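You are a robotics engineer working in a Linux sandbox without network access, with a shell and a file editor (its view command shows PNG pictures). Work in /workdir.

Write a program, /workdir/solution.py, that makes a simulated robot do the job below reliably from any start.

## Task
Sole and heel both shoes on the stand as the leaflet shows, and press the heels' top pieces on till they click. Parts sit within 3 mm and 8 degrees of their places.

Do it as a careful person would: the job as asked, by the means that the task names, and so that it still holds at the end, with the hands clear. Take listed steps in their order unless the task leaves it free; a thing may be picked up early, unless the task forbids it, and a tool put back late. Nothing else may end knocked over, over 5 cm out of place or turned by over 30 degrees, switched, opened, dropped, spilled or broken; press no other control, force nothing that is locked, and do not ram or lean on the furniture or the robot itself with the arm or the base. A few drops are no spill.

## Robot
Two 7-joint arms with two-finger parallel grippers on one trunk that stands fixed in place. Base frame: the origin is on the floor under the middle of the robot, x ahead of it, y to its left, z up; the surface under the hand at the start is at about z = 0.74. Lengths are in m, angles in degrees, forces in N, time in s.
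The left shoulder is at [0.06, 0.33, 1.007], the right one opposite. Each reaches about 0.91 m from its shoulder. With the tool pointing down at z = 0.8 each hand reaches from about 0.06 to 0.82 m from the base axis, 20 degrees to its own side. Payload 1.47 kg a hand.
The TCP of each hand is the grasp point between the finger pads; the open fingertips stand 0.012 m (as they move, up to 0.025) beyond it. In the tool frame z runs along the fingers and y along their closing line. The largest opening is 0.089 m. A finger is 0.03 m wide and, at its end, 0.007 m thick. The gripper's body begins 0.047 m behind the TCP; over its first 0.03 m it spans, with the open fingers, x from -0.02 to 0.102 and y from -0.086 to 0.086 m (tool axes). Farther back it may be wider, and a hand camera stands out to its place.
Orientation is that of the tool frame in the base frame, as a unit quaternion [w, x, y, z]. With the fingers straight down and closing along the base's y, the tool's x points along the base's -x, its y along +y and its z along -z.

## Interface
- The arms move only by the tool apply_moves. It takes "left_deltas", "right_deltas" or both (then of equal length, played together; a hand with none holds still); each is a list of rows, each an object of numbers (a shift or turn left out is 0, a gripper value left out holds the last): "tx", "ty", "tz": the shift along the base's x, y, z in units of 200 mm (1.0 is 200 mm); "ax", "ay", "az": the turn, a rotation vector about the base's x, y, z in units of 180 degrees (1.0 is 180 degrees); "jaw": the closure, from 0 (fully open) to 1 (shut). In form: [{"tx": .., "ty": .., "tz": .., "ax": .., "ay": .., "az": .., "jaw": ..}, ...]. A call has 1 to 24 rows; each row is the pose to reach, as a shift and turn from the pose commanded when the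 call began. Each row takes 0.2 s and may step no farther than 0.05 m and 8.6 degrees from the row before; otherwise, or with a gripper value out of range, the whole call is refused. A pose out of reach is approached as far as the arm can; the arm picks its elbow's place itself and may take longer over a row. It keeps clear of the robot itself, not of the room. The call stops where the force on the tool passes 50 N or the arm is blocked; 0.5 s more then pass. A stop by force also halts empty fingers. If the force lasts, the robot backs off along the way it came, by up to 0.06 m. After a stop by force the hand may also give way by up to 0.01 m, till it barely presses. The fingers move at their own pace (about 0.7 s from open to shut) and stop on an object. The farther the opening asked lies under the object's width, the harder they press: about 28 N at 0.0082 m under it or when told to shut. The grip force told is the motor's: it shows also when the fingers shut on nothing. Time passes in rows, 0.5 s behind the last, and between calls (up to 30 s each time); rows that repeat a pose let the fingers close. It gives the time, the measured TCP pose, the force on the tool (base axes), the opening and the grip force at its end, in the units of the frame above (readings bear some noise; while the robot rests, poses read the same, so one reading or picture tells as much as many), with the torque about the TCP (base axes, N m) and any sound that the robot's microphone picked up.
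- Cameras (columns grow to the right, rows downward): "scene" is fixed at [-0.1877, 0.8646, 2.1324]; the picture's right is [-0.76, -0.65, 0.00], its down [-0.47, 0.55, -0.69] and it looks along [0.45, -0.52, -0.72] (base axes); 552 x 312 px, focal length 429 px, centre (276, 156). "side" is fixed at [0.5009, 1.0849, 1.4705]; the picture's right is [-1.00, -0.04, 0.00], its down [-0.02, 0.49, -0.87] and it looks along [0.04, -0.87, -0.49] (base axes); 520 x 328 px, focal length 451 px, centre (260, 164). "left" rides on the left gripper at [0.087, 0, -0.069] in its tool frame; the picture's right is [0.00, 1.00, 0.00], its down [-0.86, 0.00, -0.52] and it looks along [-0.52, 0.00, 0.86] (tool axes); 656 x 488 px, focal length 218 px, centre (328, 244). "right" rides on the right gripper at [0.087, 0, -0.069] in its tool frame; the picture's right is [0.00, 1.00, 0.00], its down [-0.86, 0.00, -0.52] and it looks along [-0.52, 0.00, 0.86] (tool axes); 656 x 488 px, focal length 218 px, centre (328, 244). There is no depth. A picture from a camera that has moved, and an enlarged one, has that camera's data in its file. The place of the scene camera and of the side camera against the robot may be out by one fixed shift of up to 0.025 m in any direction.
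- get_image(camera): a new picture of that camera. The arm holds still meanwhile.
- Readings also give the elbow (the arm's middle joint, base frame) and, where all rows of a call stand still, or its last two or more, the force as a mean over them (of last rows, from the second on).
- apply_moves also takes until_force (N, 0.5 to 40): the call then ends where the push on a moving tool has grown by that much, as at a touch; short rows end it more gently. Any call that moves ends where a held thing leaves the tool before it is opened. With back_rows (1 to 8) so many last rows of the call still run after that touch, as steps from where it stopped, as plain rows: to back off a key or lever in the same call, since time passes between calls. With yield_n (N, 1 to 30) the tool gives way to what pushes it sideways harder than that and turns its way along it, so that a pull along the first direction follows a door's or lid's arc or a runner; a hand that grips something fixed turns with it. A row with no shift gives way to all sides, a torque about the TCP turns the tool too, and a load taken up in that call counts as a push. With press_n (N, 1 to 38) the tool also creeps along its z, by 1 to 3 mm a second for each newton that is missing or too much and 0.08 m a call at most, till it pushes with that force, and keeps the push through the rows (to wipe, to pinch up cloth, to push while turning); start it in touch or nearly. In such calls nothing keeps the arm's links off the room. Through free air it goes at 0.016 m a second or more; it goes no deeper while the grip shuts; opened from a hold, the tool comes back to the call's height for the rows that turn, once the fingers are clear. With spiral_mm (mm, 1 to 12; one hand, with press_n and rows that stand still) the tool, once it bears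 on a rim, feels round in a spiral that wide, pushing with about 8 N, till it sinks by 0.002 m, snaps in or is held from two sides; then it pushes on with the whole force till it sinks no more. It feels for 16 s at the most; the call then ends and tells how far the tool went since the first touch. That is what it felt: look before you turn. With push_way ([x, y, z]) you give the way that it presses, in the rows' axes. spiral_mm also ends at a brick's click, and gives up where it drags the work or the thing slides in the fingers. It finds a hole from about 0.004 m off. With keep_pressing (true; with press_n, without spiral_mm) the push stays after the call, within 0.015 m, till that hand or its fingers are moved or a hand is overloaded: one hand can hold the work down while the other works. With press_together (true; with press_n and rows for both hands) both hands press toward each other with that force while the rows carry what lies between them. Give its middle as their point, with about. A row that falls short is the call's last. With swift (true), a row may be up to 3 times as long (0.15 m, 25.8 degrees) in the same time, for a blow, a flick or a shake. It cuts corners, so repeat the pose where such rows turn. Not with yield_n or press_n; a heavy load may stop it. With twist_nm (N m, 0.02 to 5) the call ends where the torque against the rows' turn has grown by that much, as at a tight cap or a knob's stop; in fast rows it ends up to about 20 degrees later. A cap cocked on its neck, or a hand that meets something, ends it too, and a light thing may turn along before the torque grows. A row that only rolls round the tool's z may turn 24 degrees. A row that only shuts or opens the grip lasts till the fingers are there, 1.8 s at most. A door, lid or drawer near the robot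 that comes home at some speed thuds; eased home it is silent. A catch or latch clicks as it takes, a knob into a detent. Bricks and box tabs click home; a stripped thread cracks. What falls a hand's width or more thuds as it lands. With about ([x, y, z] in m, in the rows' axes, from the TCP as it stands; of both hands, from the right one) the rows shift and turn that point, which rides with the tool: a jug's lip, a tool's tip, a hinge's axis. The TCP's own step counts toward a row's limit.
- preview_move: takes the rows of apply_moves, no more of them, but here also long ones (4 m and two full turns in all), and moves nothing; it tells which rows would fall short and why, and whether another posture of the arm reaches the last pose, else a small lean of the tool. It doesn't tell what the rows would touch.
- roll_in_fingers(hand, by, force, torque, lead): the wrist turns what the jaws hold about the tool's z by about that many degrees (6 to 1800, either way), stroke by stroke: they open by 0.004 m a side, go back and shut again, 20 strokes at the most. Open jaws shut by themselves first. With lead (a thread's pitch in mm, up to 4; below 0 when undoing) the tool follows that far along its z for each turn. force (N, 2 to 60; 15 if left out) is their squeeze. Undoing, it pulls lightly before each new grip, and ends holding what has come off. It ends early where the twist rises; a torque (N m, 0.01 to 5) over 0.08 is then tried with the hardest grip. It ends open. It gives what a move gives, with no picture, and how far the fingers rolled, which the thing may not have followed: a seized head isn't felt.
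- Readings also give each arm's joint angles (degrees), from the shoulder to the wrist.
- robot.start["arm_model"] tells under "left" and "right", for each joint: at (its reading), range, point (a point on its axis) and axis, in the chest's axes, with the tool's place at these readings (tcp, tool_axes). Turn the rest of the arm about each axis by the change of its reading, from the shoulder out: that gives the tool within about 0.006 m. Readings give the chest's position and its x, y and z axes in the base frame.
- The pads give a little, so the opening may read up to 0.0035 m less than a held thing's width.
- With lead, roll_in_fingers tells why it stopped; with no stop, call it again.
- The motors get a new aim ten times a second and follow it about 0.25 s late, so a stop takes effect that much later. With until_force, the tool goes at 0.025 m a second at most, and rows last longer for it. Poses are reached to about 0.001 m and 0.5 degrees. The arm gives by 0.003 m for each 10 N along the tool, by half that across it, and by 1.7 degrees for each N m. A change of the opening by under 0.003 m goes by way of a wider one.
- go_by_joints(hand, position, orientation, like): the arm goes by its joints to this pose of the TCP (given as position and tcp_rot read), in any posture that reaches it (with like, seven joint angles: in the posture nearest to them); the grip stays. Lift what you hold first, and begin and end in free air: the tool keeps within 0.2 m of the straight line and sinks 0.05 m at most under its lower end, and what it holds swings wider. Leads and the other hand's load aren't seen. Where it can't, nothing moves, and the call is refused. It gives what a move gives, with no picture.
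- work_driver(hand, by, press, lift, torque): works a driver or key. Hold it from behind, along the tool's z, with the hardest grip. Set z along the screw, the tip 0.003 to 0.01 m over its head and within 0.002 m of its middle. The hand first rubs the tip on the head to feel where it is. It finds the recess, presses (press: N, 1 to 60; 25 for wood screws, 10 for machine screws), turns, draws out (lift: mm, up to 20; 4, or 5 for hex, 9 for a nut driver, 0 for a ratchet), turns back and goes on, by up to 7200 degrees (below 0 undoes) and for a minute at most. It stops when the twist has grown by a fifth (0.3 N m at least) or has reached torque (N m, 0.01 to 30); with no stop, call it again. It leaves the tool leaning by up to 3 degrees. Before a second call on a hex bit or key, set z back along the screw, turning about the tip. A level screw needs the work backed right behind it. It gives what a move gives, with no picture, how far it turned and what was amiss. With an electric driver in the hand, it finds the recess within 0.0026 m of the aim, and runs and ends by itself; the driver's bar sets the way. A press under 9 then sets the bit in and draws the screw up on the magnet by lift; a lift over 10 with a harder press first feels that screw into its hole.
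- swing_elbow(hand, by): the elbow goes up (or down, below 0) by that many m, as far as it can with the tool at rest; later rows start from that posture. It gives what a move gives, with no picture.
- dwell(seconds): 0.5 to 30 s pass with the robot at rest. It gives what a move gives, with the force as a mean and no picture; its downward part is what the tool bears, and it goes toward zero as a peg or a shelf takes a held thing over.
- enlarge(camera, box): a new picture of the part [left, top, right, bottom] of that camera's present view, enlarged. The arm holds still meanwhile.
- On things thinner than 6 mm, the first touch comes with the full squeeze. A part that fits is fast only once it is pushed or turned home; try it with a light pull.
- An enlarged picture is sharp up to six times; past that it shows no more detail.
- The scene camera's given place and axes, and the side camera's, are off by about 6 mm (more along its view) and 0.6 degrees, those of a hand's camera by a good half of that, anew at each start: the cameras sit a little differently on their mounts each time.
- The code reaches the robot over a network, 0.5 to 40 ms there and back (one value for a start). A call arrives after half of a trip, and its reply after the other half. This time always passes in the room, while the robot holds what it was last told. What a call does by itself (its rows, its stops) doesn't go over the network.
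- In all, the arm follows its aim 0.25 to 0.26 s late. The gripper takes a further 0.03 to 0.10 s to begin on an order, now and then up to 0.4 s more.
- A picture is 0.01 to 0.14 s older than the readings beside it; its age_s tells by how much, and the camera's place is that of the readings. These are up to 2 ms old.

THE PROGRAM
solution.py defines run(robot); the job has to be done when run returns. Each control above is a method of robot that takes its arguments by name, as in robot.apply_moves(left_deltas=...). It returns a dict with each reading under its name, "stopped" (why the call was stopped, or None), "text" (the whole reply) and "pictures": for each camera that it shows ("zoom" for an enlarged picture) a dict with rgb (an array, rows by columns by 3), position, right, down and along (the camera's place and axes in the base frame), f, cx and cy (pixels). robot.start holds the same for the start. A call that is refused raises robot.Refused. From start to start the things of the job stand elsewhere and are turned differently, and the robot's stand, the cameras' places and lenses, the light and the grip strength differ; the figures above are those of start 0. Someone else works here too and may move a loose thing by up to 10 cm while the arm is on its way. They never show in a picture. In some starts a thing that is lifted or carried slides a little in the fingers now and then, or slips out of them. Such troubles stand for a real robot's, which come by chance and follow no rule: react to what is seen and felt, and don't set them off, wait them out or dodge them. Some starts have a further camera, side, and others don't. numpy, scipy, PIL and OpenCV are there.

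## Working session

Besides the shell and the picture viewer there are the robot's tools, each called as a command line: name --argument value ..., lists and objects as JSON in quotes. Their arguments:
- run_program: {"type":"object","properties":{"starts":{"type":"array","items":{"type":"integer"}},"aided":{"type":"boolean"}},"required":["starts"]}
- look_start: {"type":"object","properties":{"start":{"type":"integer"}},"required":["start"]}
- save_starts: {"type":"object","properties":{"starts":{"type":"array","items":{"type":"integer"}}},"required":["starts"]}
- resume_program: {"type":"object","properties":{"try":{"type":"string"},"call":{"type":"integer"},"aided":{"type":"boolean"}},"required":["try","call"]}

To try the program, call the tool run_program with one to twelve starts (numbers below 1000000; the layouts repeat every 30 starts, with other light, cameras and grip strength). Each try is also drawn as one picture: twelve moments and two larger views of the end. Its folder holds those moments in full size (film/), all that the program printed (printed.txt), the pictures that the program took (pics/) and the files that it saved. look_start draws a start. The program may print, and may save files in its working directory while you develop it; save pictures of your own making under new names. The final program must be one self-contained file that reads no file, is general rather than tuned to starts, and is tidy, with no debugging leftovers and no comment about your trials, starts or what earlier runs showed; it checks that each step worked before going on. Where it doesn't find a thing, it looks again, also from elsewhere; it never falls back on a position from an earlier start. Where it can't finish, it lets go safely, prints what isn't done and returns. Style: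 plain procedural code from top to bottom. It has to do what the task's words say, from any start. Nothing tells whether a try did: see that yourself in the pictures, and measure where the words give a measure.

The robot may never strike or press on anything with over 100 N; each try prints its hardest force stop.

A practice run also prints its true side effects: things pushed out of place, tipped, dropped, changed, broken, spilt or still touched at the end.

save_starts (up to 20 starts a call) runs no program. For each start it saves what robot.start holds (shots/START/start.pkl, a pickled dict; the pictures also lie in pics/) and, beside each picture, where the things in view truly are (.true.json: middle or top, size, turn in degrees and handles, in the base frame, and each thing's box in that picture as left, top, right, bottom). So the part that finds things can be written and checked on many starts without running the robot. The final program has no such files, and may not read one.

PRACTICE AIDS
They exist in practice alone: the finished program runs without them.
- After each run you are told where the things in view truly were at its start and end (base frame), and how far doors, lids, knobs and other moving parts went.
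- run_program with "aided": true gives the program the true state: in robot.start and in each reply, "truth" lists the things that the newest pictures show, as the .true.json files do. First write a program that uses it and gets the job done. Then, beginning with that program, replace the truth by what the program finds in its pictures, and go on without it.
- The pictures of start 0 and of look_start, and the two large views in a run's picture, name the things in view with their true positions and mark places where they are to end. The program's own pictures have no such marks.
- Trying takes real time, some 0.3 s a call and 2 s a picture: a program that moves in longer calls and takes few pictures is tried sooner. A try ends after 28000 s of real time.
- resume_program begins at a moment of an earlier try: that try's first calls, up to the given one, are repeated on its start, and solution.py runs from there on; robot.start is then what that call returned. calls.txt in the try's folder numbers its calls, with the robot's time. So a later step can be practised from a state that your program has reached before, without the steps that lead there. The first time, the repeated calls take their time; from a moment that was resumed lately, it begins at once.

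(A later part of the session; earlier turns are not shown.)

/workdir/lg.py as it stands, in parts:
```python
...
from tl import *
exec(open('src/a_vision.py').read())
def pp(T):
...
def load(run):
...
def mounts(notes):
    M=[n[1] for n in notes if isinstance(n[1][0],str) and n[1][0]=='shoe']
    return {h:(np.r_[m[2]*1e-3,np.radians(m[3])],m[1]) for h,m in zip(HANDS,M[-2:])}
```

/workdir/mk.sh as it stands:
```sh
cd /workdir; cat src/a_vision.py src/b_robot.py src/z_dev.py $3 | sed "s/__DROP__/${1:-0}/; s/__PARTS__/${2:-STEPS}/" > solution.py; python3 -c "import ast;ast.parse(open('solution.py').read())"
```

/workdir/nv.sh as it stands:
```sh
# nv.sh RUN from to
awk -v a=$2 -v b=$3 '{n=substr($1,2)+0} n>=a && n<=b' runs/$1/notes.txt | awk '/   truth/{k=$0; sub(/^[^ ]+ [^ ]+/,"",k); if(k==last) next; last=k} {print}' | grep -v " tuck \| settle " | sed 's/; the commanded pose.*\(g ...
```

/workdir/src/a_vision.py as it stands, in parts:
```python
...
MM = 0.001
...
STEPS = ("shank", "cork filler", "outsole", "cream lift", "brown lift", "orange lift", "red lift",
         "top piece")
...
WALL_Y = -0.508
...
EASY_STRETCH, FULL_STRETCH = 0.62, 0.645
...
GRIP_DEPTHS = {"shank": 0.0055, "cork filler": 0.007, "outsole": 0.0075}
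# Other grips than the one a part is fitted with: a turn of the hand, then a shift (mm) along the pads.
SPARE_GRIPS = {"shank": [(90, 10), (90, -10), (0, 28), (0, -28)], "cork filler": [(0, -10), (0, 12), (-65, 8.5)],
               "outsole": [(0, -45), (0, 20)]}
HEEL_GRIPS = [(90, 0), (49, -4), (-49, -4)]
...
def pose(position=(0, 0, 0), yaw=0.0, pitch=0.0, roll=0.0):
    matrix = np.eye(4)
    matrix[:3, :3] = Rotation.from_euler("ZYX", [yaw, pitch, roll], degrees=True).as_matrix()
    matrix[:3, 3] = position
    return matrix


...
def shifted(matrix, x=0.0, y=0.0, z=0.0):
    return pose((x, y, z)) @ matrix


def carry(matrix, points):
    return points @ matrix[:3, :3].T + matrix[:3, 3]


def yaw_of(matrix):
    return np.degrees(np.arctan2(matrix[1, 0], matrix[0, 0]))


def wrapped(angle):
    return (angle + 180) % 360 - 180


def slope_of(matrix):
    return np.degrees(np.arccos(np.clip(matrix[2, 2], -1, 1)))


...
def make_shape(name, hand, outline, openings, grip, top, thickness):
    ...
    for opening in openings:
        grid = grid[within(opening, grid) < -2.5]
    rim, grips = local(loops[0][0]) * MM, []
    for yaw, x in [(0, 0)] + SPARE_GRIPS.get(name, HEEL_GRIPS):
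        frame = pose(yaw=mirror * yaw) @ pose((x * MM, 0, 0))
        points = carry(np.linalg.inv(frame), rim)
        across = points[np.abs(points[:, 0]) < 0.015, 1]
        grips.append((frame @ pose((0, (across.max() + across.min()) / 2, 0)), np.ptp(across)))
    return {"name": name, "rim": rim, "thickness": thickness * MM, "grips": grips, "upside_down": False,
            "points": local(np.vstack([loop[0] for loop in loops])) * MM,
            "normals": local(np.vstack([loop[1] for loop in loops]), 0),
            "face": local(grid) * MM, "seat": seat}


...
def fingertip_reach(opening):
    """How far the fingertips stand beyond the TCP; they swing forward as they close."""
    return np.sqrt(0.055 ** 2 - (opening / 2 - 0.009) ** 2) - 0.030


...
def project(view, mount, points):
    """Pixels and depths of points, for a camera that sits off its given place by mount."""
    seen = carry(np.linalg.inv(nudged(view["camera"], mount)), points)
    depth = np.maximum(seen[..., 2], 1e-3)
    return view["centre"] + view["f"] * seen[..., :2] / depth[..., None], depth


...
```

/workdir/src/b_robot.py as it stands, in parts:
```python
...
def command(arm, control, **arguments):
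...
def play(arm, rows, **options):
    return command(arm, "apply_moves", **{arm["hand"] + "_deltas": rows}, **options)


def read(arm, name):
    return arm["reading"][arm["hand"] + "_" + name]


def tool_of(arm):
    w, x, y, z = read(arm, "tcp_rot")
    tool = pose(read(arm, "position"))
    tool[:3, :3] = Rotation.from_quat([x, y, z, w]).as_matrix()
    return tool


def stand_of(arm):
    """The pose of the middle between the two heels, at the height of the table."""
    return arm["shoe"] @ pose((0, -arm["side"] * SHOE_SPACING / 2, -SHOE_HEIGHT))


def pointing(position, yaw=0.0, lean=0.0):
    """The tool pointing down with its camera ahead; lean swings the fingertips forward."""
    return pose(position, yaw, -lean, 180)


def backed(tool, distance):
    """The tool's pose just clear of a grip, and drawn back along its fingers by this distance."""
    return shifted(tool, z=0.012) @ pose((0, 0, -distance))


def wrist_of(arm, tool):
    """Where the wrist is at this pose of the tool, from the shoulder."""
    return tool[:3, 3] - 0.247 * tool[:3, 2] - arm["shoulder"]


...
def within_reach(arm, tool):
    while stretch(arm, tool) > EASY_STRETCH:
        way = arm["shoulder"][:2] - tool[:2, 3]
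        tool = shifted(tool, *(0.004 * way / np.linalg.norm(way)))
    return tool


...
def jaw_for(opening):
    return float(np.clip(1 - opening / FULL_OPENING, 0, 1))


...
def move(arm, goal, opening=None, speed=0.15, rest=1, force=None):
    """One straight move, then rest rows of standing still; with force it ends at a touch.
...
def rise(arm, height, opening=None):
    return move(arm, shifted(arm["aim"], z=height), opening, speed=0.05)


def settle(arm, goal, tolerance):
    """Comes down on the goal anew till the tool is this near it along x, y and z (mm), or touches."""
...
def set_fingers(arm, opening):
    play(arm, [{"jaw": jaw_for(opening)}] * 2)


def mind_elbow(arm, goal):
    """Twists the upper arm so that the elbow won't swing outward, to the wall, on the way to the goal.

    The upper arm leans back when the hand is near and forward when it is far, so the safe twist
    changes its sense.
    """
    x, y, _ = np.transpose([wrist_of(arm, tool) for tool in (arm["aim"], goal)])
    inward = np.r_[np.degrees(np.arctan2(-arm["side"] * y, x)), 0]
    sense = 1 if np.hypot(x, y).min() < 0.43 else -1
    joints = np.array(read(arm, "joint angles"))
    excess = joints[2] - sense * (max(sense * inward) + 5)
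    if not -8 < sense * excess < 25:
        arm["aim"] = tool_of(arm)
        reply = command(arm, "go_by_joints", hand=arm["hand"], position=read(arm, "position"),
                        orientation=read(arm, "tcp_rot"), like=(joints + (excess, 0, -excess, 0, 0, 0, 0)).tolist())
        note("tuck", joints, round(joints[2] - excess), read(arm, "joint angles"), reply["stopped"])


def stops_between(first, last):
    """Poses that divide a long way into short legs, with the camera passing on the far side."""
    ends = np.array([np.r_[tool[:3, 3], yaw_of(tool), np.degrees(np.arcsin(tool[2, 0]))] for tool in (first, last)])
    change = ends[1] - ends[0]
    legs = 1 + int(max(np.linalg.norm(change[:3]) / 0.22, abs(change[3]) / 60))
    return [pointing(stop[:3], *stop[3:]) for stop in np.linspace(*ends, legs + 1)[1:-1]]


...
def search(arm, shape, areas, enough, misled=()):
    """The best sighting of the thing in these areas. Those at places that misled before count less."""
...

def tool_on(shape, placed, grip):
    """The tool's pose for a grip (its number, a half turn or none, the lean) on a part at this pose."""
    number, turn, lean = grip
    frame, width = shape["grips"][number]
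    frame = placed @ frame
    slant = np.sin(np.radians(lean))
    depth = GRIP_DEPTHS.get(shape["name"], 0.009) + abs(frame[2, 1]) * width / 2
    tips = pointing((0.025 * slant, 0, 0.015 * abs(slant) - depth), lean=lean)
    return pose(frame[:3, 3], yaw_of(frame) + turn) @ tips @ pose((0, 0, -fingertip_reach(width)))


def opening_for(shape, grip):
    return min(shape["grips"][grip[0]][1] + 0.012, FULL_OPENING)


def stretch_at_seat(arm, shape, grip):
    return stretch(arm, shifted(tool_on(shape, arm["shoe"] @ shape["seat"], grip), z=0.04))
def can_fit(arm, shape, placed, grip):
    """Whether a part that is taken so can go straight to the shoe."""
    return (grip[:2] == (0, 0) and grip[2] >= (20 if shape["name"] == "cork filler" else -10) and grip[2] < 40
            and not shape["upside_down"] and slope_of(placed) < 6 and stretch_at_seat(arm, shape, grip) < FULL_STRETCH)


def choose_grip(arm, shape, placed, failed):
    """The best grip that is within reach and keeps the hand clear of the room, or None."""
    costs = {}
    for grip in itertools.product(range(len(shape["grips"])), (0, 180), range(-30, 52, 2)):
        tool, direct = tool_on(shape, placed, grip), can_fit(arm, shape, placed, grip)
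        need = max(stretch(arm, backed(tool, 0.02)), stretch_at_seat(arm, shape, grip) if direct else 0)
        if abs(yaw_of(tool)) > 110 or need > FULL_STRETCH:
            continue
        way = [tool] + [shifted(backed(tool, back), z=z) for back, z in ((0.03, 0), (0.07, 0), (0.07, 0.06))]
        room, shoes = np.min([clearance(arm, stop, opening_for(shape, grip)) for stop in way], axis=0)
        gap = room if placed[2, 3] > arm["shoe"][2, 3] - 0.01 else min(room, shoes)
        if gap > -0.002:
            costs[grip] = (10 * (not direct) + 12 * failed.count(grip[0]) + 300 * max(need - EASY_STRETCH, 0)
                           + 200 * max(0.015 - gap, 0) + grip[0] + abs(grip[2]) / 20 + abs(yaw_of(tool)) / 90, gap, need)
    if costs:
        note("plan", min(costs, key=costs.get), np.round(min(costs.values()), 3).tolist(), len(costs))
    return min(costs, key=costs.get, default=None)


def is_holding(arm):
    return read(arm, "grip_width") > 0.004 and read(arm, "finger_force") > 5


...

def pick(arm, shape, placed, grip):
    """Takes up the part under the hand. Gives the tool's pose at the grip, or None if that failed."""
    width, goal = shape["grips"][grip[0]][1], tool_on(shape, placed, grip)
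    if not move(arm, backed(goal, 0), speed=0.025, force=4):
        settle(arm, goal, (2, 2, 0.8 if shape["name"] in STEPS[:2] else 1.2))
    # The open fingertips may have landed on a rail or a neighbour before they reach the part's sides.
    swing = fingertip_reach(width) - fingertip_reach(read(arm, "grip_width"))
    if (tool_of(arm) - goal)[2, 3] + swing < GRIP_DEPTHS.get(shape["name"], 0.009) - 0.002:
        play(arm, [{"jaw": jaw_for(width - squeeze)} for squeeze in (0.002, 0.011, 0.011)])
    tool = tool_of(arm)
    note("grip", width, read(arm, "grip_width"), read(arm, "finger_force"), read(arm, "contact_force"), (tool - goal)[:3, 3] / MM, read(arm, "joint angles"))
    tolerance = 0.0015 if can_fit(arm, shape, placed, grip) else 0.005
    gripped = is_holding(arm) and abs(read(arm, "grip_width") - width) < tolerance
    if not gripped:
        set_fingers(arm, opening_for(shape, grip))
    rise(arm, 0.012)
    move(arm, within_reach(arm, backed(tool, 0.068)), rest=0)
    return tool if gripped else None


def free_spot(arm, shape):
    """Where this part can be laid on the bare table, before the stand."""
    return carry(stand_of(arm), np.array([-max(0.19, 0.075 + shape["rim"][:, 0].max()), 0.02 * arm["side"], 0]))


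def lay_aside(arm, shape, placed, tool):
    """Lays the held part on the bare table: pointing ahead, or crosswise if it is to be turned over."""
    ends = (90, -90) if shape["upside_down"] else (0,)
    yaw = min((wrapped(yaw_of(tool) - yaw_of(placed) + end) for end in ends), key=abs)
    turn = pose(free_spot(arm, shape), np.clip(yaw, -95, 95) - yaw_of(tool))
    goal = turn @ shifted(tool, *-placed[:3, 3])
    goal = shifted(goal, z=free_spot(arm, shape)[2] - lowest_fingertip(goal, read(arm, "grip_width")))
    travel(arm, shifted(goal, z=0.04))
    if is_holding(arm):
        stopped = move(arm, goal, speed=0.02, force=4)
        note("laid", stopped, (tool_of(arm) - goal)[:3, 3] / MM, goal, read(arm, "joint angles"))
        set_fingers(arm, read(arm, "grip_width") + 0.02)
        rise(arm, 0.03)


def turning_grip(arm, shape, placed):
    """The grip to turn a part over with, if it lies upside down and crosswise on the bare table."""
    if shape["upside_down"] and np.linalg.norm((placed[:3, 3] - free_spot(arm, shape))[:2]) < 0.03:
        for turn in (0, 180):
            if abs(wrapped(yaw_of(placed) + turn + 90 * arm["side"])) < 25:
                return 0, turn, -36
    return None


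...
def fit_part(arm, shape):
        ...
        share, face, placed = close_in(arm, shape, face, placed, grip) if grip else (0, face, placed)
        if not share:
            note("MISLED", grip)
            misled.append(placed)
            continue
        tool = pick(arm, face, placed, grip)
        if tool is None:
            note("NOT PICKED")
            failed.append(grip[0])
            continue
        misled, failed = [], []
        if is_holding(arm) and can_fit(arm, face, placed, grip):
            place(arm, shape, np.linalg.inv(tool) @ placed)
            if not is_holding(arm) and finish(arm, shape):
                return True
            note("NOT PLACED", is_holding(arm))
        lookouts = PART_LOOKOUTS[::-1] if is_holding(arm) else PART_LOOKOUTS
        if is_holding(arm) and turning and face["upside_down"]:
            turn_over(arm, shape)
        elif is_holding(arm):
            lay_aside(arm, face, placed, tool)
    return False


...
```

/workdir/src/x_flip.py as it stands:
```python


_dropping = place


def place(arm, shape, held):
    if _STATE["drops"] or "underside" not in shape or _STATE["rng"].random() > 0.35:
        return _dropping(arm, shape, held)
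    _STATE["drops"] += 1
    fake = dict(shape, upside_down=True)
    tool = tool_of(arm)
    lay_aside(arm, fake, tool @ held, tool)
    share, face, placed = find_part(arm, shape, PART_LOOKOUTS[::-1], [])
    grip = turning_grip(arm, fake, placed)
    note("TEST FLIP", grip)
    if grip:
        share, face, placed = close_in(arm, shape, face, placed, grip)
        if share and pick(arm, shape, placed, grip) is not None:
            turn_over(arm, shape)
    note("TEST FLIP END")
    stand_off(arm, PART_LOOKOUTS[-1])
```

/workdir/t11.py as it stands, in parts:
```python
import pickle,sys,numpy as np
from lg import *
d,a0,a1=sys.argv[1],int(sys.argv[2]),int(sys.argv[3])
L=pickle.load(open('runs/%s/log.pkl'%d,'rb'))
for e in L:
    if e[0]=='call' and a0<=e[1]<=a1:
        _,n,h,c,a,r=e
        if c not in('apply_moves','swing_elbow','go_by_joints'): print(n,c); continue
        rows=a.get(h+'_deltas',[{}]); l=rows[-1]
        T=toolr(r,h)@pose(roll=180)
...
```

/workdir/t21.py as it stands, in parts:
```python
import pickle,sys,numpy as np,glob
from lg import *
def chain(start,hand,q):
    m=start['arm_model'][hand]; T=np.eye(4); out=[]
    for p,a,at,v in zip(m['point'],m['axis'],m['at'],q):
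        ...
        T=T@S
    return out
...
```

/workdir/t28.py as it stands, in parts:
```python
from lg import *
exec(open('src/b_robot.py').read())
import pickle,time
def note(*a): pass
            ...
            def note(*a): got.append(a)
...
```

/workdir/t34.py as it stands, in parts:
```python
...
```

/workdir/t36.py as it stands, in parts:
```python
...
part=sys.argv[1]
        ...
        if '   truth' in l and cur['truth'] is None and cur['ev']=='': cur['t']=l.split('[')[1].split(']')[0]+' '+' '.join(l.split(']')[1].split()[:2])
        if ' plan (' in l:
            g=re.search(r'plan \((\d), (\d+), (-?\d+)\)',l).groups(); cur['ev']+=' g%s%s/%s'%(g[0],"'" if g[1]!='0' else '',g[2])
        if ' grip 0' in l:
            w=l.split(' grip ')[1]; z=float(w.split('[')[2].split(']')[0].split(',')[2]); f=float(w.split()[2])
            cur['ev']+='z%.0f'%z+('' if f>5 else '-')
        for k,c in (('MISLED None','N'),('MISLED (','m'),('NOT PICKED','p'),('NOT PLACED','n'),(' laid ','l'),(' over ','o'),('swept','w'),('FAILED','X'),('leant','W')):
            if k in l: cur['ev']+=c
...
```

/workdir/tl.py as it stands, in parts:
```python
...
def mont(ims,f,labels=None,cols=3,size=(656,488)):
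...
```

View /workdir/v/a.png

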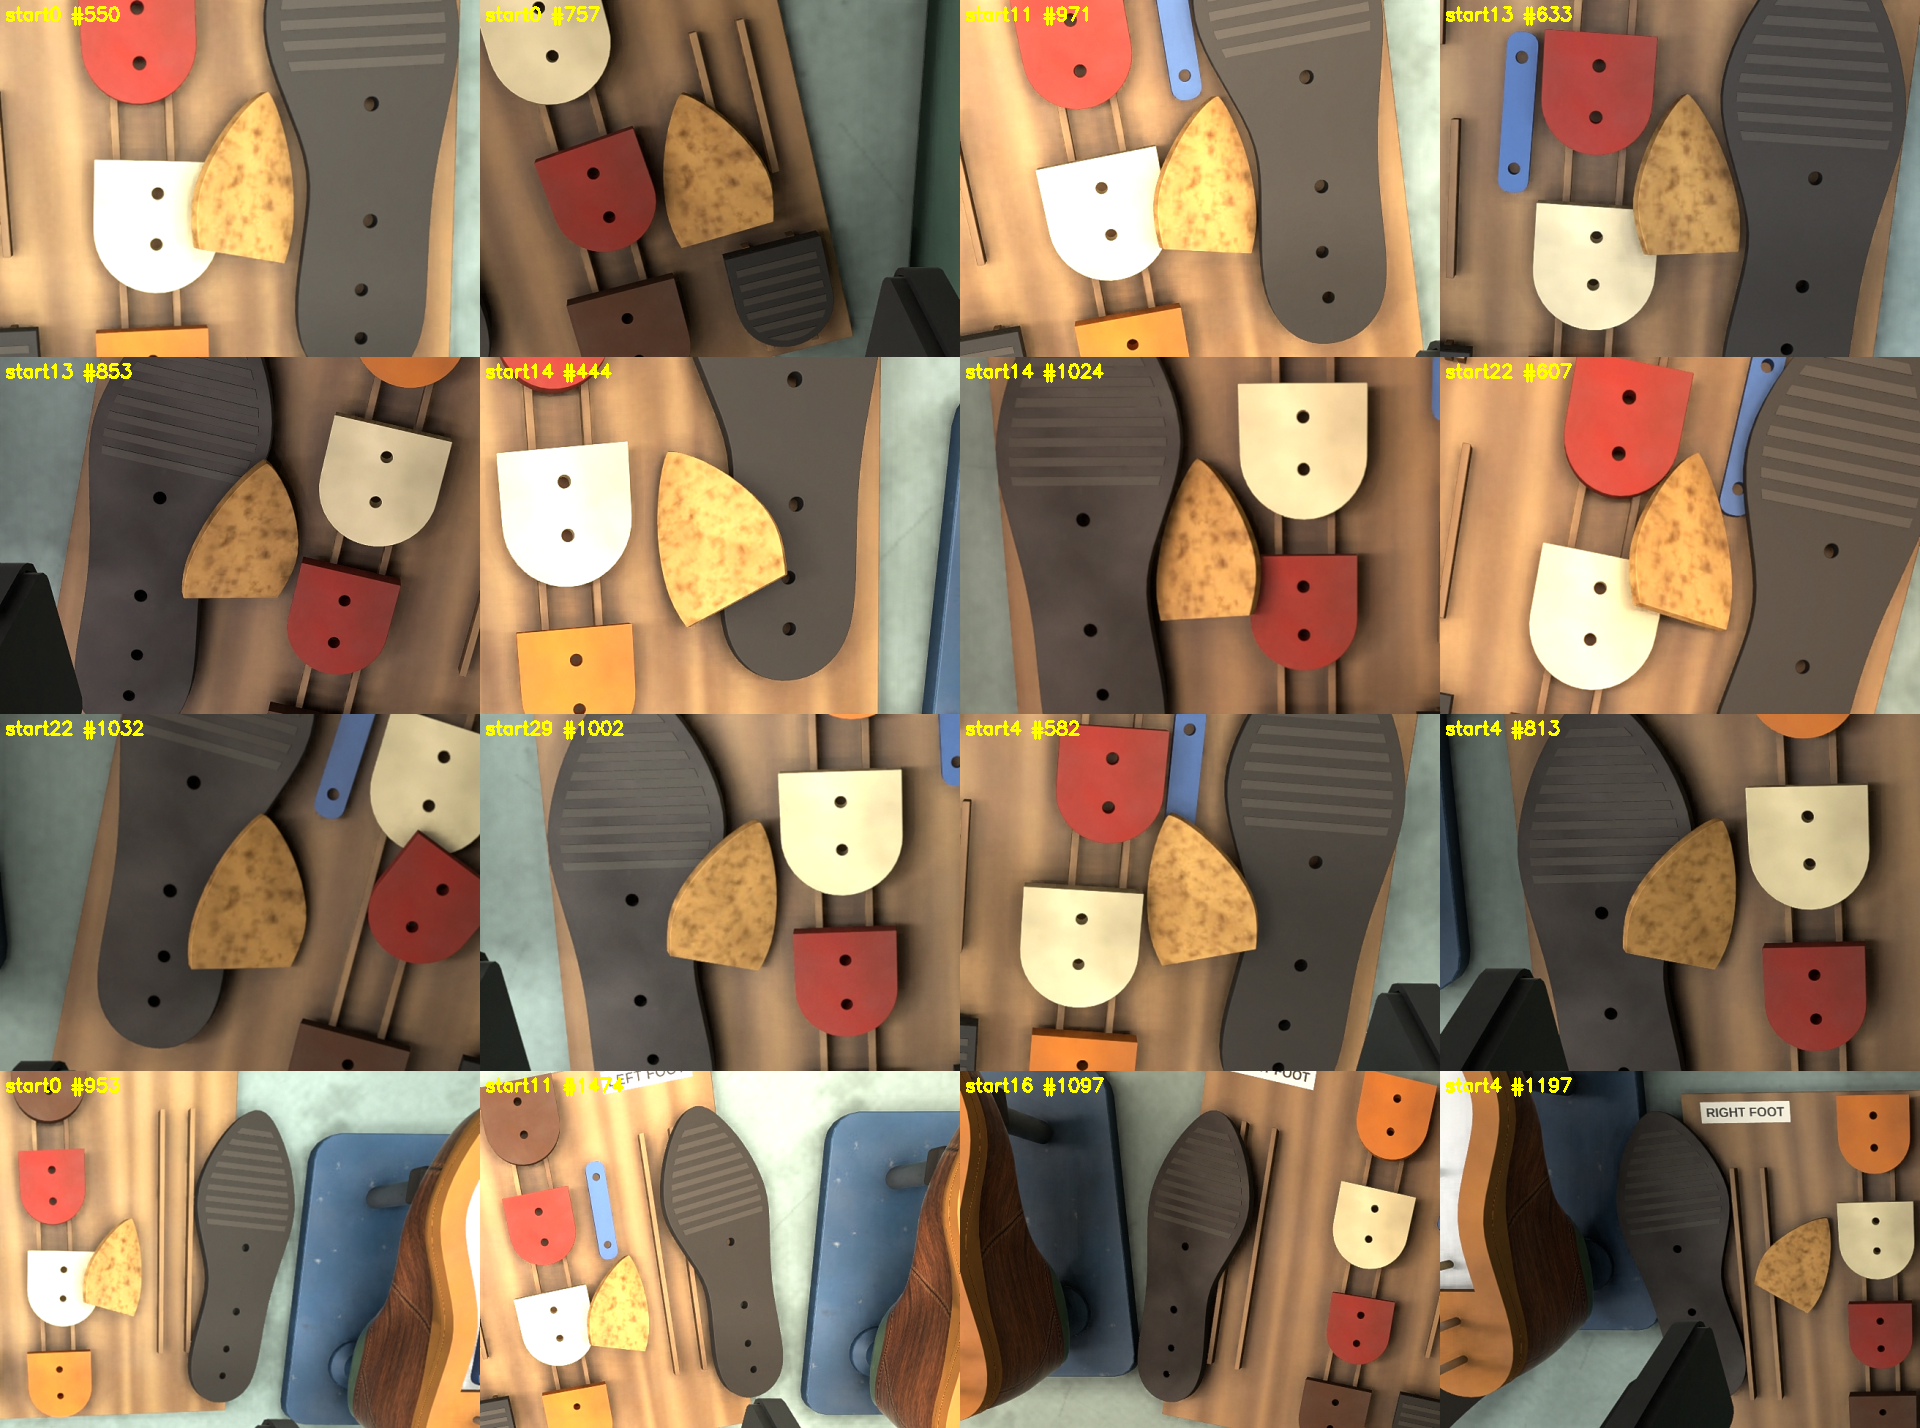

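```bash
cd /workdir && python3 t34.py 025_start11 025_start22 | cut -c1-200; python3 t11.py 025_start22 176 184 | cut -c1-220; python3 t11.py 025_start11 733 739 | cut -c1-220;  python3 t11.py 025_start11 1139 1146 | cut -c1-220; sh nv.sh 025_start22 101 150 | head -20
```

```text
start11 737 shank apply wall -0.493 627.2 -421.6 978.5 | -9.18 17.66 -0.03 [0, 41, -16, 56, 9, 102, -5] elb [ 0.29  -0.346  1.196] a4 [ 0.22  0.96 -0.18] wr [ 0.631 -0.417  1.237]
start11 823 shank apply wall -0.493 591.6 -416.3 897.8 | -19.85 -49.89 0.59 [-36, 7, 24, 130, -132, 9, 135] elb [ 0.14  -0.363  1.292] a4 [0.22 0.97 0.05] wr [ 0.428 -0.417  1.098]
start11 861 shank apply wall -0.493 621.0 -426.4 805.9 | -19.70 -50.33 -0.03 [-8, 23, -2, 122, -154, 16, 162] elb [ 0.222 -0.354  1.256] a4 [ 0.17  0.99 -0.02] wr [ 0.478 -0.401  1.02 ]
start11 894 shank apply wall -0.493 621.6 -425.6 805.6 | -20.44 -50.25 0.17 [-8, 23, -2, 122, -152, 16, 161] elb [ 0.223 -0.354  1.255] a4 [ 0.17  0.99 -0.02] wr [ 0.478 -0.4    1.019]
start11 1144 cork filler apply wall -0.493 510.0 -380.8 779.7 | -27.26 -20.14 0.02 [-23, 13, 11, 143, -57, 9, 71] elb [ 0.17  -0.365  1.282] a4 [0.2  0.98 0.04] wr [ 0.381 -0.396  1.002]
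start11 1160 cork filler apply wall -0.493 478.5 -364.8 784.9 | -35.35 -19.97 -0.05 [-42, 8, 34, 148, -62, 15, 86] elb [ 0.144 -0.366  1.29 ] a4 [0.14 0.99 0.08] wr [ 0.362 -0.375  1.015]
start11 1236 cork filler apply wall -0.493 492.5 -363.7 795.8 | -27.22 -20.70 -0.32 [-43, 9, 34, 146, -60, 13, 74] elb [ 0.144 -0.368  1.29 ] a4 [0.16 0.98 0.08] wr [ 0.366 -0.381  1.019]
start22 181 shank apply wall -0.492 662.8 -410.3 975.5 | -10.95 9.82 2.64 [-4, 39, -8, 59, 8, 92, 0] elb [ 0.285 -0.354  1.201] a4 [ 0.18  0.98 -0.09] wr [ 0.629 -0.415  1.231]
176 right apply 4 8 [  0.2   0.1 -12.1] [-0.  0.  0.] -> 678.5 -345.2 789.0 | -8.95 0.01 0.11 [-1.0, -0.1, -0.6] 0.0266 [4.3, 40.8, -7.3, 89.3, 6.3, 50.4, 3.7] elb [ 0.29 -0.32  1.2 ] None
177 right apply None 3 [0 0 0] [0 0 0] -> 678.5 -345.2 789.1 | -8.38 0.01 0.11 [0.7, 0.6, -0.2] 0.0151 [4.2, 40.7, -7.2, 89.3, 6.2, 50.4, 3.2] elb [ 0.29 -0.32  1.2 ] None
178 right apply None 4 [ 0.  0. 12.] [0. 0. 0.] -> 678.9 -346.0 801.4 | -8.38 0.01 0.11 [1.0, -1.3, -0.5] 0.0151 [4.2, 39.6, -7.3, 89.0, 6.0, 51.8, 3.2] elb [ 0.29 -0.32  1.2 ] None
179 right apply None 4 [-0.1  0.1 68.3] [ 0. -0.  0.] -> 678.4 -346.1 870.2 | -8.38 0.01 0.11 [0.1, -0.2, -0.1] 0.0151 [4.4, 34.2, -7.7, 85.9, 5.1, 60.3, 3.8] elb [ 0.27 -0.32  1.22] None
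180 right apply None 5 [  0.    0.  106.4] [0. 0. 0.] -> 678.2 -343.6 976.3 | -8.38 0.01 0.11 [0.5, 0.0, 0.9] 0.0151 [4.3, 30.1, -7.9, 74.7, 4.2, 75.5, 4.7] elb [ 0.25 -0.32  1.23] None
181 right apply None 4 [-14.6 -68.4  -0.1] [ 4.  9. -3.] -> 662.8 -410.3 975.5 | -10.95 9.82 2.64 [0.3, -2.1, 0.4] 0.0151 [-4.1, 39.2, -8.3, 58.9, 7.8, 92.0, -0.3] elb [ 0.28 -0.35  1.2 ] None
182 right apply None 5 [  8.2  -2.  -24.7] [-0.  0. -0.] -> 666.1 -410.1 971.2 | -10.84 9.82 2.65 [-0.7, 0.5, -0.5] 0.0151 [-4.1, 40.0, -8.2, 58.2, 7.9, 91.9, -0.3] elb [ 0.29 -0.35  1.2 ] stopped in row 2 (right hand): 
183 right apply None 2 [0 0 0] [0 0 0] -> 666.5 -411.6 972.2 | -10.76 9.43 2.23 [0.1, -1.0, 0.5] 0.0268 [-4.0, 39.7, -8.4, 58.6, 7.6, 91.4, -0.3] elb [ 0.28 -0.35  1.2 ] None
184 right apply None 10 [-66.1  95.8  79.7] [ -5. -29.  10.] -> 599.8 -316.6 1052.0 | 0.12 -20.39 -0.02 [0.3, 0.1, -0.1] 0.0887 [6.6, -3.5, -4.9, 113.7, -1.1, 49.4, 2.1] elb [ 0.09 -0.33  1.3 ] None
733 right go_by None 1 [0 0 0] [0 0 0] -> 310.9 -46.0 977.4 | 2.06 -0.23 -0.12 [0.5, 0.5, -0.3] 0.0148 [-8.4, -29.0, 49.5, 132.4, 23.1, 69.0, 26.6] elb [-0.05 -0.27  1.28] None
734 right apply None 7 [ 105.1 -125.2   -0.8] [ 0.  6. -4.] -> 416.9 -172.2 974.3 | -1.94 5.62 0.25 [-0.3, -0.6, 0.4] 0.0148 [-19.4, -14.9, 38.6, 126.8, 12.0, 70.6, 15.2] elb [ 0.04 -0.29  1.3 ] None
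735 right apply None 7 [ 105.2 -125.5    0.6] [ 0.  6. -4.] -> 521.9 -299.2 975.5 | -5.67 11.48 -0.22 [0.2, -0.2, -0.5] 0.0148 [-26.2, 8.8, 31.3, 104.6, -2.7, 79.2, 11.7] elb [ 0.15 -0.35  1.29] None
736 right go_by None 1 [0 0 0] [0 0 0] -> 522.0 -299.2 975.5 | -5.69 11.47 -0.46 [0.5, 1.1, 0.1] 0.0148 [16.0, 7.9, -13.6, 104.6, 3.0, 79.3, 7.0] elb [ 0.15 -0.32  1.29] None
737 right apply None 7 [ 105.  -123.6    0.7] [ 1.  6. -4.] -> 627.2 -421.6 978.5 | -9.18 17.66 -0.03 [-0.2, -0.2, 0.0] 0.0148 [-0.3, 40.8, -16.4, 56.3, 9.1, 101.8, -4.8] elb [ 0.29 -0.35  1.19] None
738 right apply None 7 [  3.9  -1.  -81.4] [-0. -0. -0.] -> 628.2 -421.7 972.2 | -9.31 17.76 -0.18 [-0.4, 0.5, -0.4] 0.0148 [-0.2, 41.0, -16.4, 57.1, 9.1, 100.9, -4.8] elb [ 0.29 -0.34  1.2 ] stopped in row 2 (right hand
739 right apply None 2 [0 0 0] [0 0 0] -> 628.3 -422.1 972.9 | -9.31 17.53 -0.16 [-0.5, -1.0, -0.2] 0.0268 [-0.1, 40.7, -16.4, 57.5, 9.0, 100.6, -4.8] elb [ 0.29 -0.34  1.2 ] None
1139 right apply None 9 [  -0.    -0.2 -122.7] [-0.  0. -0.] -> 489.0 -368.2 852.4 | -27.25 -20.03 -0.00 [-0.1, 0.3, 0.3] 0.0668 [-24.7, -5.3, 20.4, 150.6, -20.4, 17.0, 41.8] elb [ 0.09 -0.32  1.3 ] None
1140 enlarge
1141 right apply None 6 [ 14.8  -8.1 -43.5] [0. 0. 0.] -> 504.1 -377.6 810.9 | -27.25 -20.03 -0.00 [-0.2, 0.4, -0.5] 0.0668 [-26.9, 5.5, 18.2, 146.5, -41.1, 12.0, 57.3] elb [ 0.14 -0.35  1.29] None
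1142 enlarge
1143 right apply 4 7 [  5.9  -3.1 -19.1] [0. 0. 0.] -> 508.5 -379.5 791.3 | -27.25 -20.03 -0.00 [-0.2, -0.3, 0.6] 0.0668 [-24.6, 10.1, 14.3, 144.3, -50.8, 10.4, 65.4] elb [ 0.16 -0.36  1.29] None
1144 right apply 4 8 [  0.3  -0.3 -12. ] [0. 0. 0.] -> 510.0 -380.8 779.7 | -27.26 -20.14 0.02 [0.1, 0.6, -0.6] 0.0668 [-22.6, 12.7, 11.3, 143.0, -56.8, 9.2, 70.6] elb [ 0.17 -0.36  1.28] None
1145 right apply None 3 [0 0 0] [0 0 0] -> 510.8 -380.1 780.6 | -26.62 -20.06 -0.23 [-0.4, 0.0, 3.5] 0.0547 [-22.9, 12.6, 11.9, 143.0, -55.9, 9.4, 69.2] elb [ 0.17 -0.36  1.28] None
1146 right apply None 4 [ 0.  0. 12.] [0. 0. 0.] -> 508.4 -382.2 790.3 | -26.75 -19.81 -0.15 [-0.4, -0.7, -0.4] 0.0547 [-24.9, 10.4, 14.2, 144.3, -50.5, 10.1, 64.1] elb [ 0.16 -0.36  1.28] None
#101 161s TEXT ['heard: thud']
#101 161s TEST DROP [750.7 290.5 953.8 | -9.3 -18.8 -1.7]
#103 164s    truth blue shank [0.751, 0.259, 0.749] -12 180 [0.746, 0.752]
#104 164s identify [649.3 71.8 747 | -26.5 0 0] 0.3714 
#107 170s identify [703.7 79.7 762.9 | 1.8 0 0] 0.4286 
#112 180s identify [695.8 99.1 768.8 | 8 0 0] 0.4714 
#113 180s identify [691 93.3 752.2 | -172 0 0] 0.4429 
#123 199s MISLED None
#126 203s identify [786.1 86.7 766 | 89.9 0 0] 0.4214 
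#127 203s identify [646.5 82.8 763.2 | 157.6 0 0] 0.3929 
#131 212s identify [701.9 72.2 749.6 | 1.7 0 0] 0.4071 
#132 212s identify [698.2 79.9 763.3 | -178.6 0 0] 0.4214 
#139 225s identify [690.6 94.6 754.9 | 7.9 0 0] 0.4714 
#140 225s identify [689.3 90.4 740.3 | -174 0 0] 0.4429 
#150 245s FAILED left shank
```

```bash
cd /workdir && python3 - <<'EOF'
from lg import *
views,notes,calls=load('025_start22')
M=mounts(notes)['left'][0]
ims=[];lab=[]
for k in sorted(views):
    if 102<=k<=122 and calls[k][1]=='get_image':
        v=views[k]; p=project(v,M,np.array([[0.751,0.259,0.752]]))[0][0].astype(int)
        im=np.pad(v['rgb'],((60,60),(80,80),(0,0)))[p[1]:p[1]+120,p[0]:p[0]+160]; ims.append(im); lab.append(k)
mont(ims[:4],'v/a.png',lab,4,(400,300))
EOF
sh nv.sh 025_start4 1193 1250 130 | grep -v identify | head -24
```

```text
#1193 2077s TEST DROP [536.4 -229.6 962.4 | 10.4 7.1 4.9]
#1196 2081s    truth right-foot treaded outsole [0.559, -0.228, 0.754] 7 5 [0.744, 0.763]
#1204 2102s plan (1, 0, 18) [12.101, 0.015, 0.278] 30
#1209 2112s measure [526.3 -229 757.4 | 11.5 -0.7 4] 0.8159 
#1211 2115s measure [526.3 -229.1 757.3 | 11.4 -0.8 4.8] 0.8325 
#1214 2132s grip 0.06226 0.0669 22.9 [-0.4, -2.8, 4.2] [1.92, -1.66, 3.15] [4.5, 10.7, 4.2, 150.5, -18.4, 1, 16]
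#1220 2140s    truth right-foot treaded outsole [0.561, -0.233, 0.753] 8 5 [0.745, 0.762]
#1230 2160s plan (1, 0, 18) [12.033, 0.015, 0.279] 34
#1236 2171s measure [528.3 -233.5 756.7 | 12 0 0] 0.7327 
#1238 2174s measure [528.1 -233.7 757 | 11.8 -0.7 4.6] 0.7617 
#1241 2190s grip 0.06226 0.0677 23.1 [-1.6, -3, 5] [0.87, -2.01, 2.42] [4.9, 10.8, 3.8, 150.5, -14.3, 1.1, 11.7]
#1244 2194s NOT PICKED
#1248 2200s    truth right-foot treaded outsole [0.562, -0.233, 0.753] 7 5 [0.745, 0.762]
```

View /workdir/v/a.png

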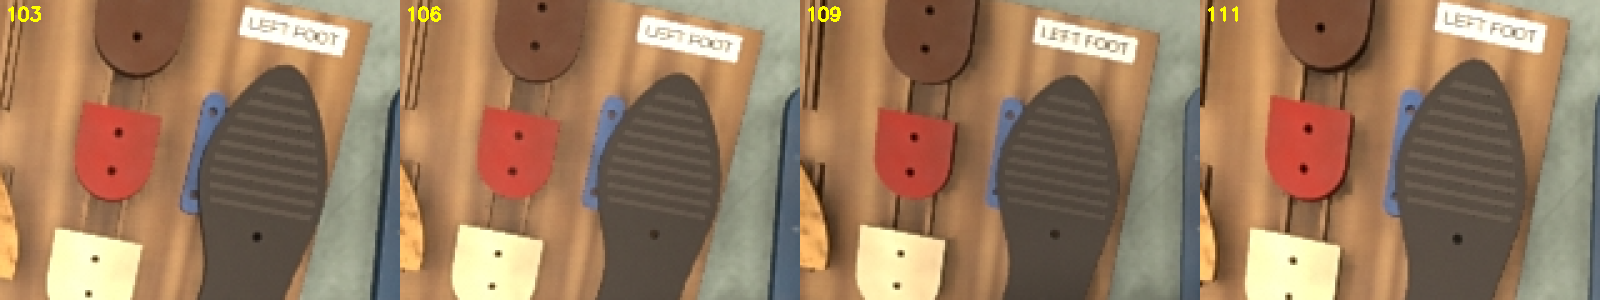

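```bash
cd /workdir && python3 - <<'EOF'
def rep(a,b,cnt=1):
    global s
    assert s.count(a)==cnt,(a,s.count(a))
    s=s.replace(a,b)
p='src/a_vision.py'; s=open(p).read()
rep('''"cork filler": [(0, -10), (0, 12), (-65, 8.5)],
               "outsole": [(0, -45), (0, 20)]}''','''"cork filler": [(-65, 8.5), (0, 12), (0, -10)],
               "outsole": [(0, -40), (0, 20), (0, -66)]}''')
rep('''    return {"name": name, "rim": rim, "thickness": thickness * MM, "grips": grips, "upside_down": False,
''','''    return {"name": name, "rim": rim, "thickness": thickness * MM, "upside_down": False,
            "grips": grips, "grip_depth": GRIP_DEPTHS.get(name, 0.009),
''')
open(p,'w').write(s)
p='src/b_robot.py'; s=open(p).read()
i=s.index('def mind_elbow('); j=s.index('def stops_between')
s=s[:i]+'''def mind_elbow(arm, goal):
    """Twists the upper arm so that the elbow won't swing outward, to the wall, on the way to the goal.

    The upper arm leans back when the hand is near and forward when it is far, so the shoulder has
    to turn a little outward in the first case and a little inward in the second.
    """
    x, y, _ = np.transpose([wrist_of(arm, tool) for tool in (arm["aim"], goal)])
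    inward = np.degrees(np.arctan2(-arm["side"] * y, x))
    swing = np.interp(np.hypot(x, y).min(), (0.32, 0.48), (-6, 14))
    joints = np.array(read(arm, "joint angles"))
    excess = joints[2] - (inward.max() if swing < 4 else inward.min()) + swing
    room = arm["shoulder"][1] + min(y.min(), 0.1) / 2 - stand_of(arm)[1, 3] - WALL_Y
    if abs(excess) > np.interp(room, (0.16, 0.25), (6, 25)):
        arm["aim"] = tool_of(arm)
        reply = command(arm, "go_by_joints", hand=arm["hand"], position=read(arm, "position"),
                        orientation=read(arm, "tcp_rot"), like=(joints + (excess, 0, -excess, 0, 0, 0, 0)).tolist())
        note("tuck", joints, round(joints[2] - excess), read(arm, "joint angles"), reply["stopped"])


'''+s[j:]
i=s.index('def tool_on('); j=s.index('def opening_for')
s=s[:i]+'''def tool_on(shape, placed, grip):
    """The tool's pose for a grip on a part at this pose.

    A grip is its number, a half turn or none, the lean, and whether the hand tilts with the part.
    """
    number, turn, lean, tilts = grip
    frame, width = shape["grips"][number]
    frame = placed @ frame
    if not tilts:
        frame = pose(frame[:3, 3] - (0, 0, abs(frame[2, 1]) * width / 2), yaw_of(frame))
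    slant = np.sin(np.radians(lean))
    tips = pointing((0.025 * slant, 0, 0.015 * abs(slant) - shape["grip_depth"]), lean=lean)
    return frame @ pose(yaw=turn) @ tips @ pose((0, 0, -fingertip_reach(width)))


'''+s[j:]
rep('''    for grip in itertools.product(range(len(shape["grips"])), (0, 180), range(-30, 52, 2)):
''','''    tilts = (False, True) if slope_of(placed) > 6 else (False,)
    for grip in itertools.product(range(len(shape["grips"])), (0, 180), range(-30, 52, 2), tilts):
''')
rep('''            costs[grip] = (10 * (not direct) + 12 * failed.count(grip[0]) + 300 * max(need - EASY_STRETCH, 0)
                           + 200 * max(0.015 - gap, 0) + grip[0] + abs(grip[2]) / 20 + abs(yaw_of(tool)) / 90, gap, need)''',
'''            costs[grip] = (12 * sum(other[::3] == grip[::3] for other in failed) - 10 * direct - 5 * grip[3] + grip[0]
                           + 300 * max(need - EASY_STRETCH, 0) + 200 * max(0.015 - gap, 0)
                           + abs(grip[2]) / 20 + abs(yaw_of(tool)) / 90, gap, need)''')
i=s.index('def pick('); j=s.index('def free_spot')
s=s[:i]+'''def reach_down(arm, shape, goal):
    """Lowers the open fingers to a grip. Tells whether they got beside the part, not onto something."""
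    above = backed(goal, 0)
    if arm["aim"][2, 3] < above[2, 3] or not move(arm, above, speed=0.025, force=4):
        settle(arm, goal, (2, 2, 0.8 if shape["name"] in STEPS[:2] else 1.2))
    note("down", (tool_of(arm) - goal)[:3, 3] / MM)
    return (tool_of(arm) - goal)[2, 3] < shape["grip_depth"] - 0.002


def make_room(arm, shape, placed, grip):
    """Opens the fingers from just over the part's face, so that they nudge close neighbours aside."""
    width, goal = shape["grips"][grip[0]][1], tool_on(shape, placed, grip)
    rise(arm, 0.012)
    for opening in np.linspace(width - 0.016, width + 0.009, 3).clip(0):
        set_fingers(arm, opening)
        height = shape["grip_depth"] + 0.003 + fingertip_reach(opening) - fingertip_reach(width)
        move(arm, shifted(goal, *placed[:3, 2] * height), speed=0.02, force=4)


def pick(arm, shape, placed, grip):
    """Takes up the part under the hand. Gives the tool's pose at the grip, or None if that failed."""
    width, goal = shape["grips"][grip[0]][1], tool_on(shape, placed, grip)
    beside = reach_down(arm, shape, goal)
    if not beside and (grip[3] or slope_of(placed) < 6):
        make_room(arm, shape, placed, grip)
        beside = reach_down(arm, shape, goal)
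    if beside:
        play(arm, [{"jaw": jaw_for(width - squeeze)} for squeeze in (0.002, 0.011, 0.011)])
    tool = tool_of(arm)
    note("grip", width, read(arm, "grip_width"), read(arm, "finger_force"), read(arm, "contact_force"), (tool - goal)[:3, 3] / MM, read(arm, "joint angles"))
    tolerance = 0.0015 if can_fit(arm, shape, placed, grip) else 0.004
    gripped = is_holding(arm) and abs(read(arm, "grip_width") - width) < tolerance
    if not gripped:
        set_fingers(arm, opening_for(shape, grip))
    rise(arm, 0.012)
    # A part that lies under a shoe's flank has to come out sideways before it can go up.
    x, y, z = carry(np.linalg.inv(stand_of(arm)) @ placed, shape["rim"]).T
    overlap = 0.115 - np.min(np.abs(y), where=(x > -0.045) & (z < 0.08), initial=0.115)
    outward = gripped * overlap * np.sign(y.mean())
    if outward:
        move(arm, shifted(arm["aim"], y=outward, z=0.015), speed=0.05)
    move(arm, within_reach(arm, shifted(backed(tool, 0.068), y=outward)), rest=0)
    return tool if gripped else None


'''+s[j:]
i=s.index('def lay_aside('); j=s.index('    goal = shifted(goal, z=free_spot')
s=s[:i]+'''def lay_aside(arm, shape, grip):
    """Lays the held part on the bare table: pointing ahead, or crosswise if it is to be turned over."""
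    offset = yaw_of(tool_on(shape, pose(), grip))
    yaw = min((wrapped(offset + end) for end in ((90, -90) if shape["upside_down"] else (0,))), key=abs)
    goal = tool_on(shape, pose(free_spot(arm, shape), np.clip(yaw, -95, 95) - offset), grip)
'''+s[j:]
rep('return 0, turn, -36','return 0, turn, -36, False')
rep('failed.append(grip[0])','failed.append(grip)')
rep('lay_aside(arm, face, placed, tool)','lay_aside(arm, face, grip)')
open(p,'w').write(s)
p='src/x_flip.py'; s=open(p).read()
EOF
sed -i 's/r.plan \\((\\d), (\\d+), (-?\\d+)\\).,l).groups(); cur\[.ev.\]+=. g%s%s\/%s.%(g\[0\],"'"'"'" if g\[1\]!=.0. else ..,g\[2\])/XX/' t36.py
python3 - <<'EOF'
s=open('/workdir/t36.py').read()
i=s.index("        if ' plan (' in l:"); j=s.index("        for k,c in")
s=s[:i]+'''        if ' plan (' in l:
            g=re.search(r'plan \\((\\d), (\\d+), (-?\\d+), (\\w)',l).groups(); cur['ev']+=' %s%s%s/%s'%('t' if g[3]=='T' else 'g',g[0],"'" if g[1]!='0' else '',g[2])
        if 's down [' in l: cur['ev']+='z%d'%round(float(l.split(',')[2].strip(' ]')))
        if ' grip 0' in l:
            w=l.split(' grip ')[1].split(); cur['ev']+='(%+.0f)'%((float(w[1])-float(w[0]))*1000) if float(w[2])>5 else '-'
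'''+s[j:]
open('/workdir/t36.py','w').write(s)
EOF
python3 t28.py 2>&1 | cut -c1-200 | head -3
```

```text
1 0.65s lsha (0, 0, 0, False) [0.062, 0.604]; rsha (0, 0, 0, False) [0.019, 0.616]; lcor (0, 0, 20, False) [0.051, 0.585]; rcor (0, 0, 20, False) [0.044, 0.598]; lout (0, 0, 0, False) [0.027, 0.587]; 
10 0.75s lsha (0, 0, 0, False) [0.061, 0.582]; rsha (0, 0, 0, False) [0.017, 0.553]; lcor (0, 0, 20, False) [0.051, 0.565]; rcor (0, 0, 20, False) [0.027, 0.534]; lout (0, 0, 0, False) [0.037, 0.566];
2 0.75s lsha (0, 0, 8, False) [0.06, 0.615]; rsha (0, 0, 10, False) [0.054, 0.62]; lcor (0, 0, 24, False) [0.049, 0.616]; rcor (0, 0, 28, False) [0.041, 0.617]; lout (0, 0, 4, False) [0.031, 0.614]; r
```

```bash
cd /workdir && rm -rf runs/0{03,04,05,06,07,08,09,10,11,12,13,14,15,16,17}_* && sh mk.sh 3 '("shank","cork filler","outsole")'
```

```text
(no output)
```

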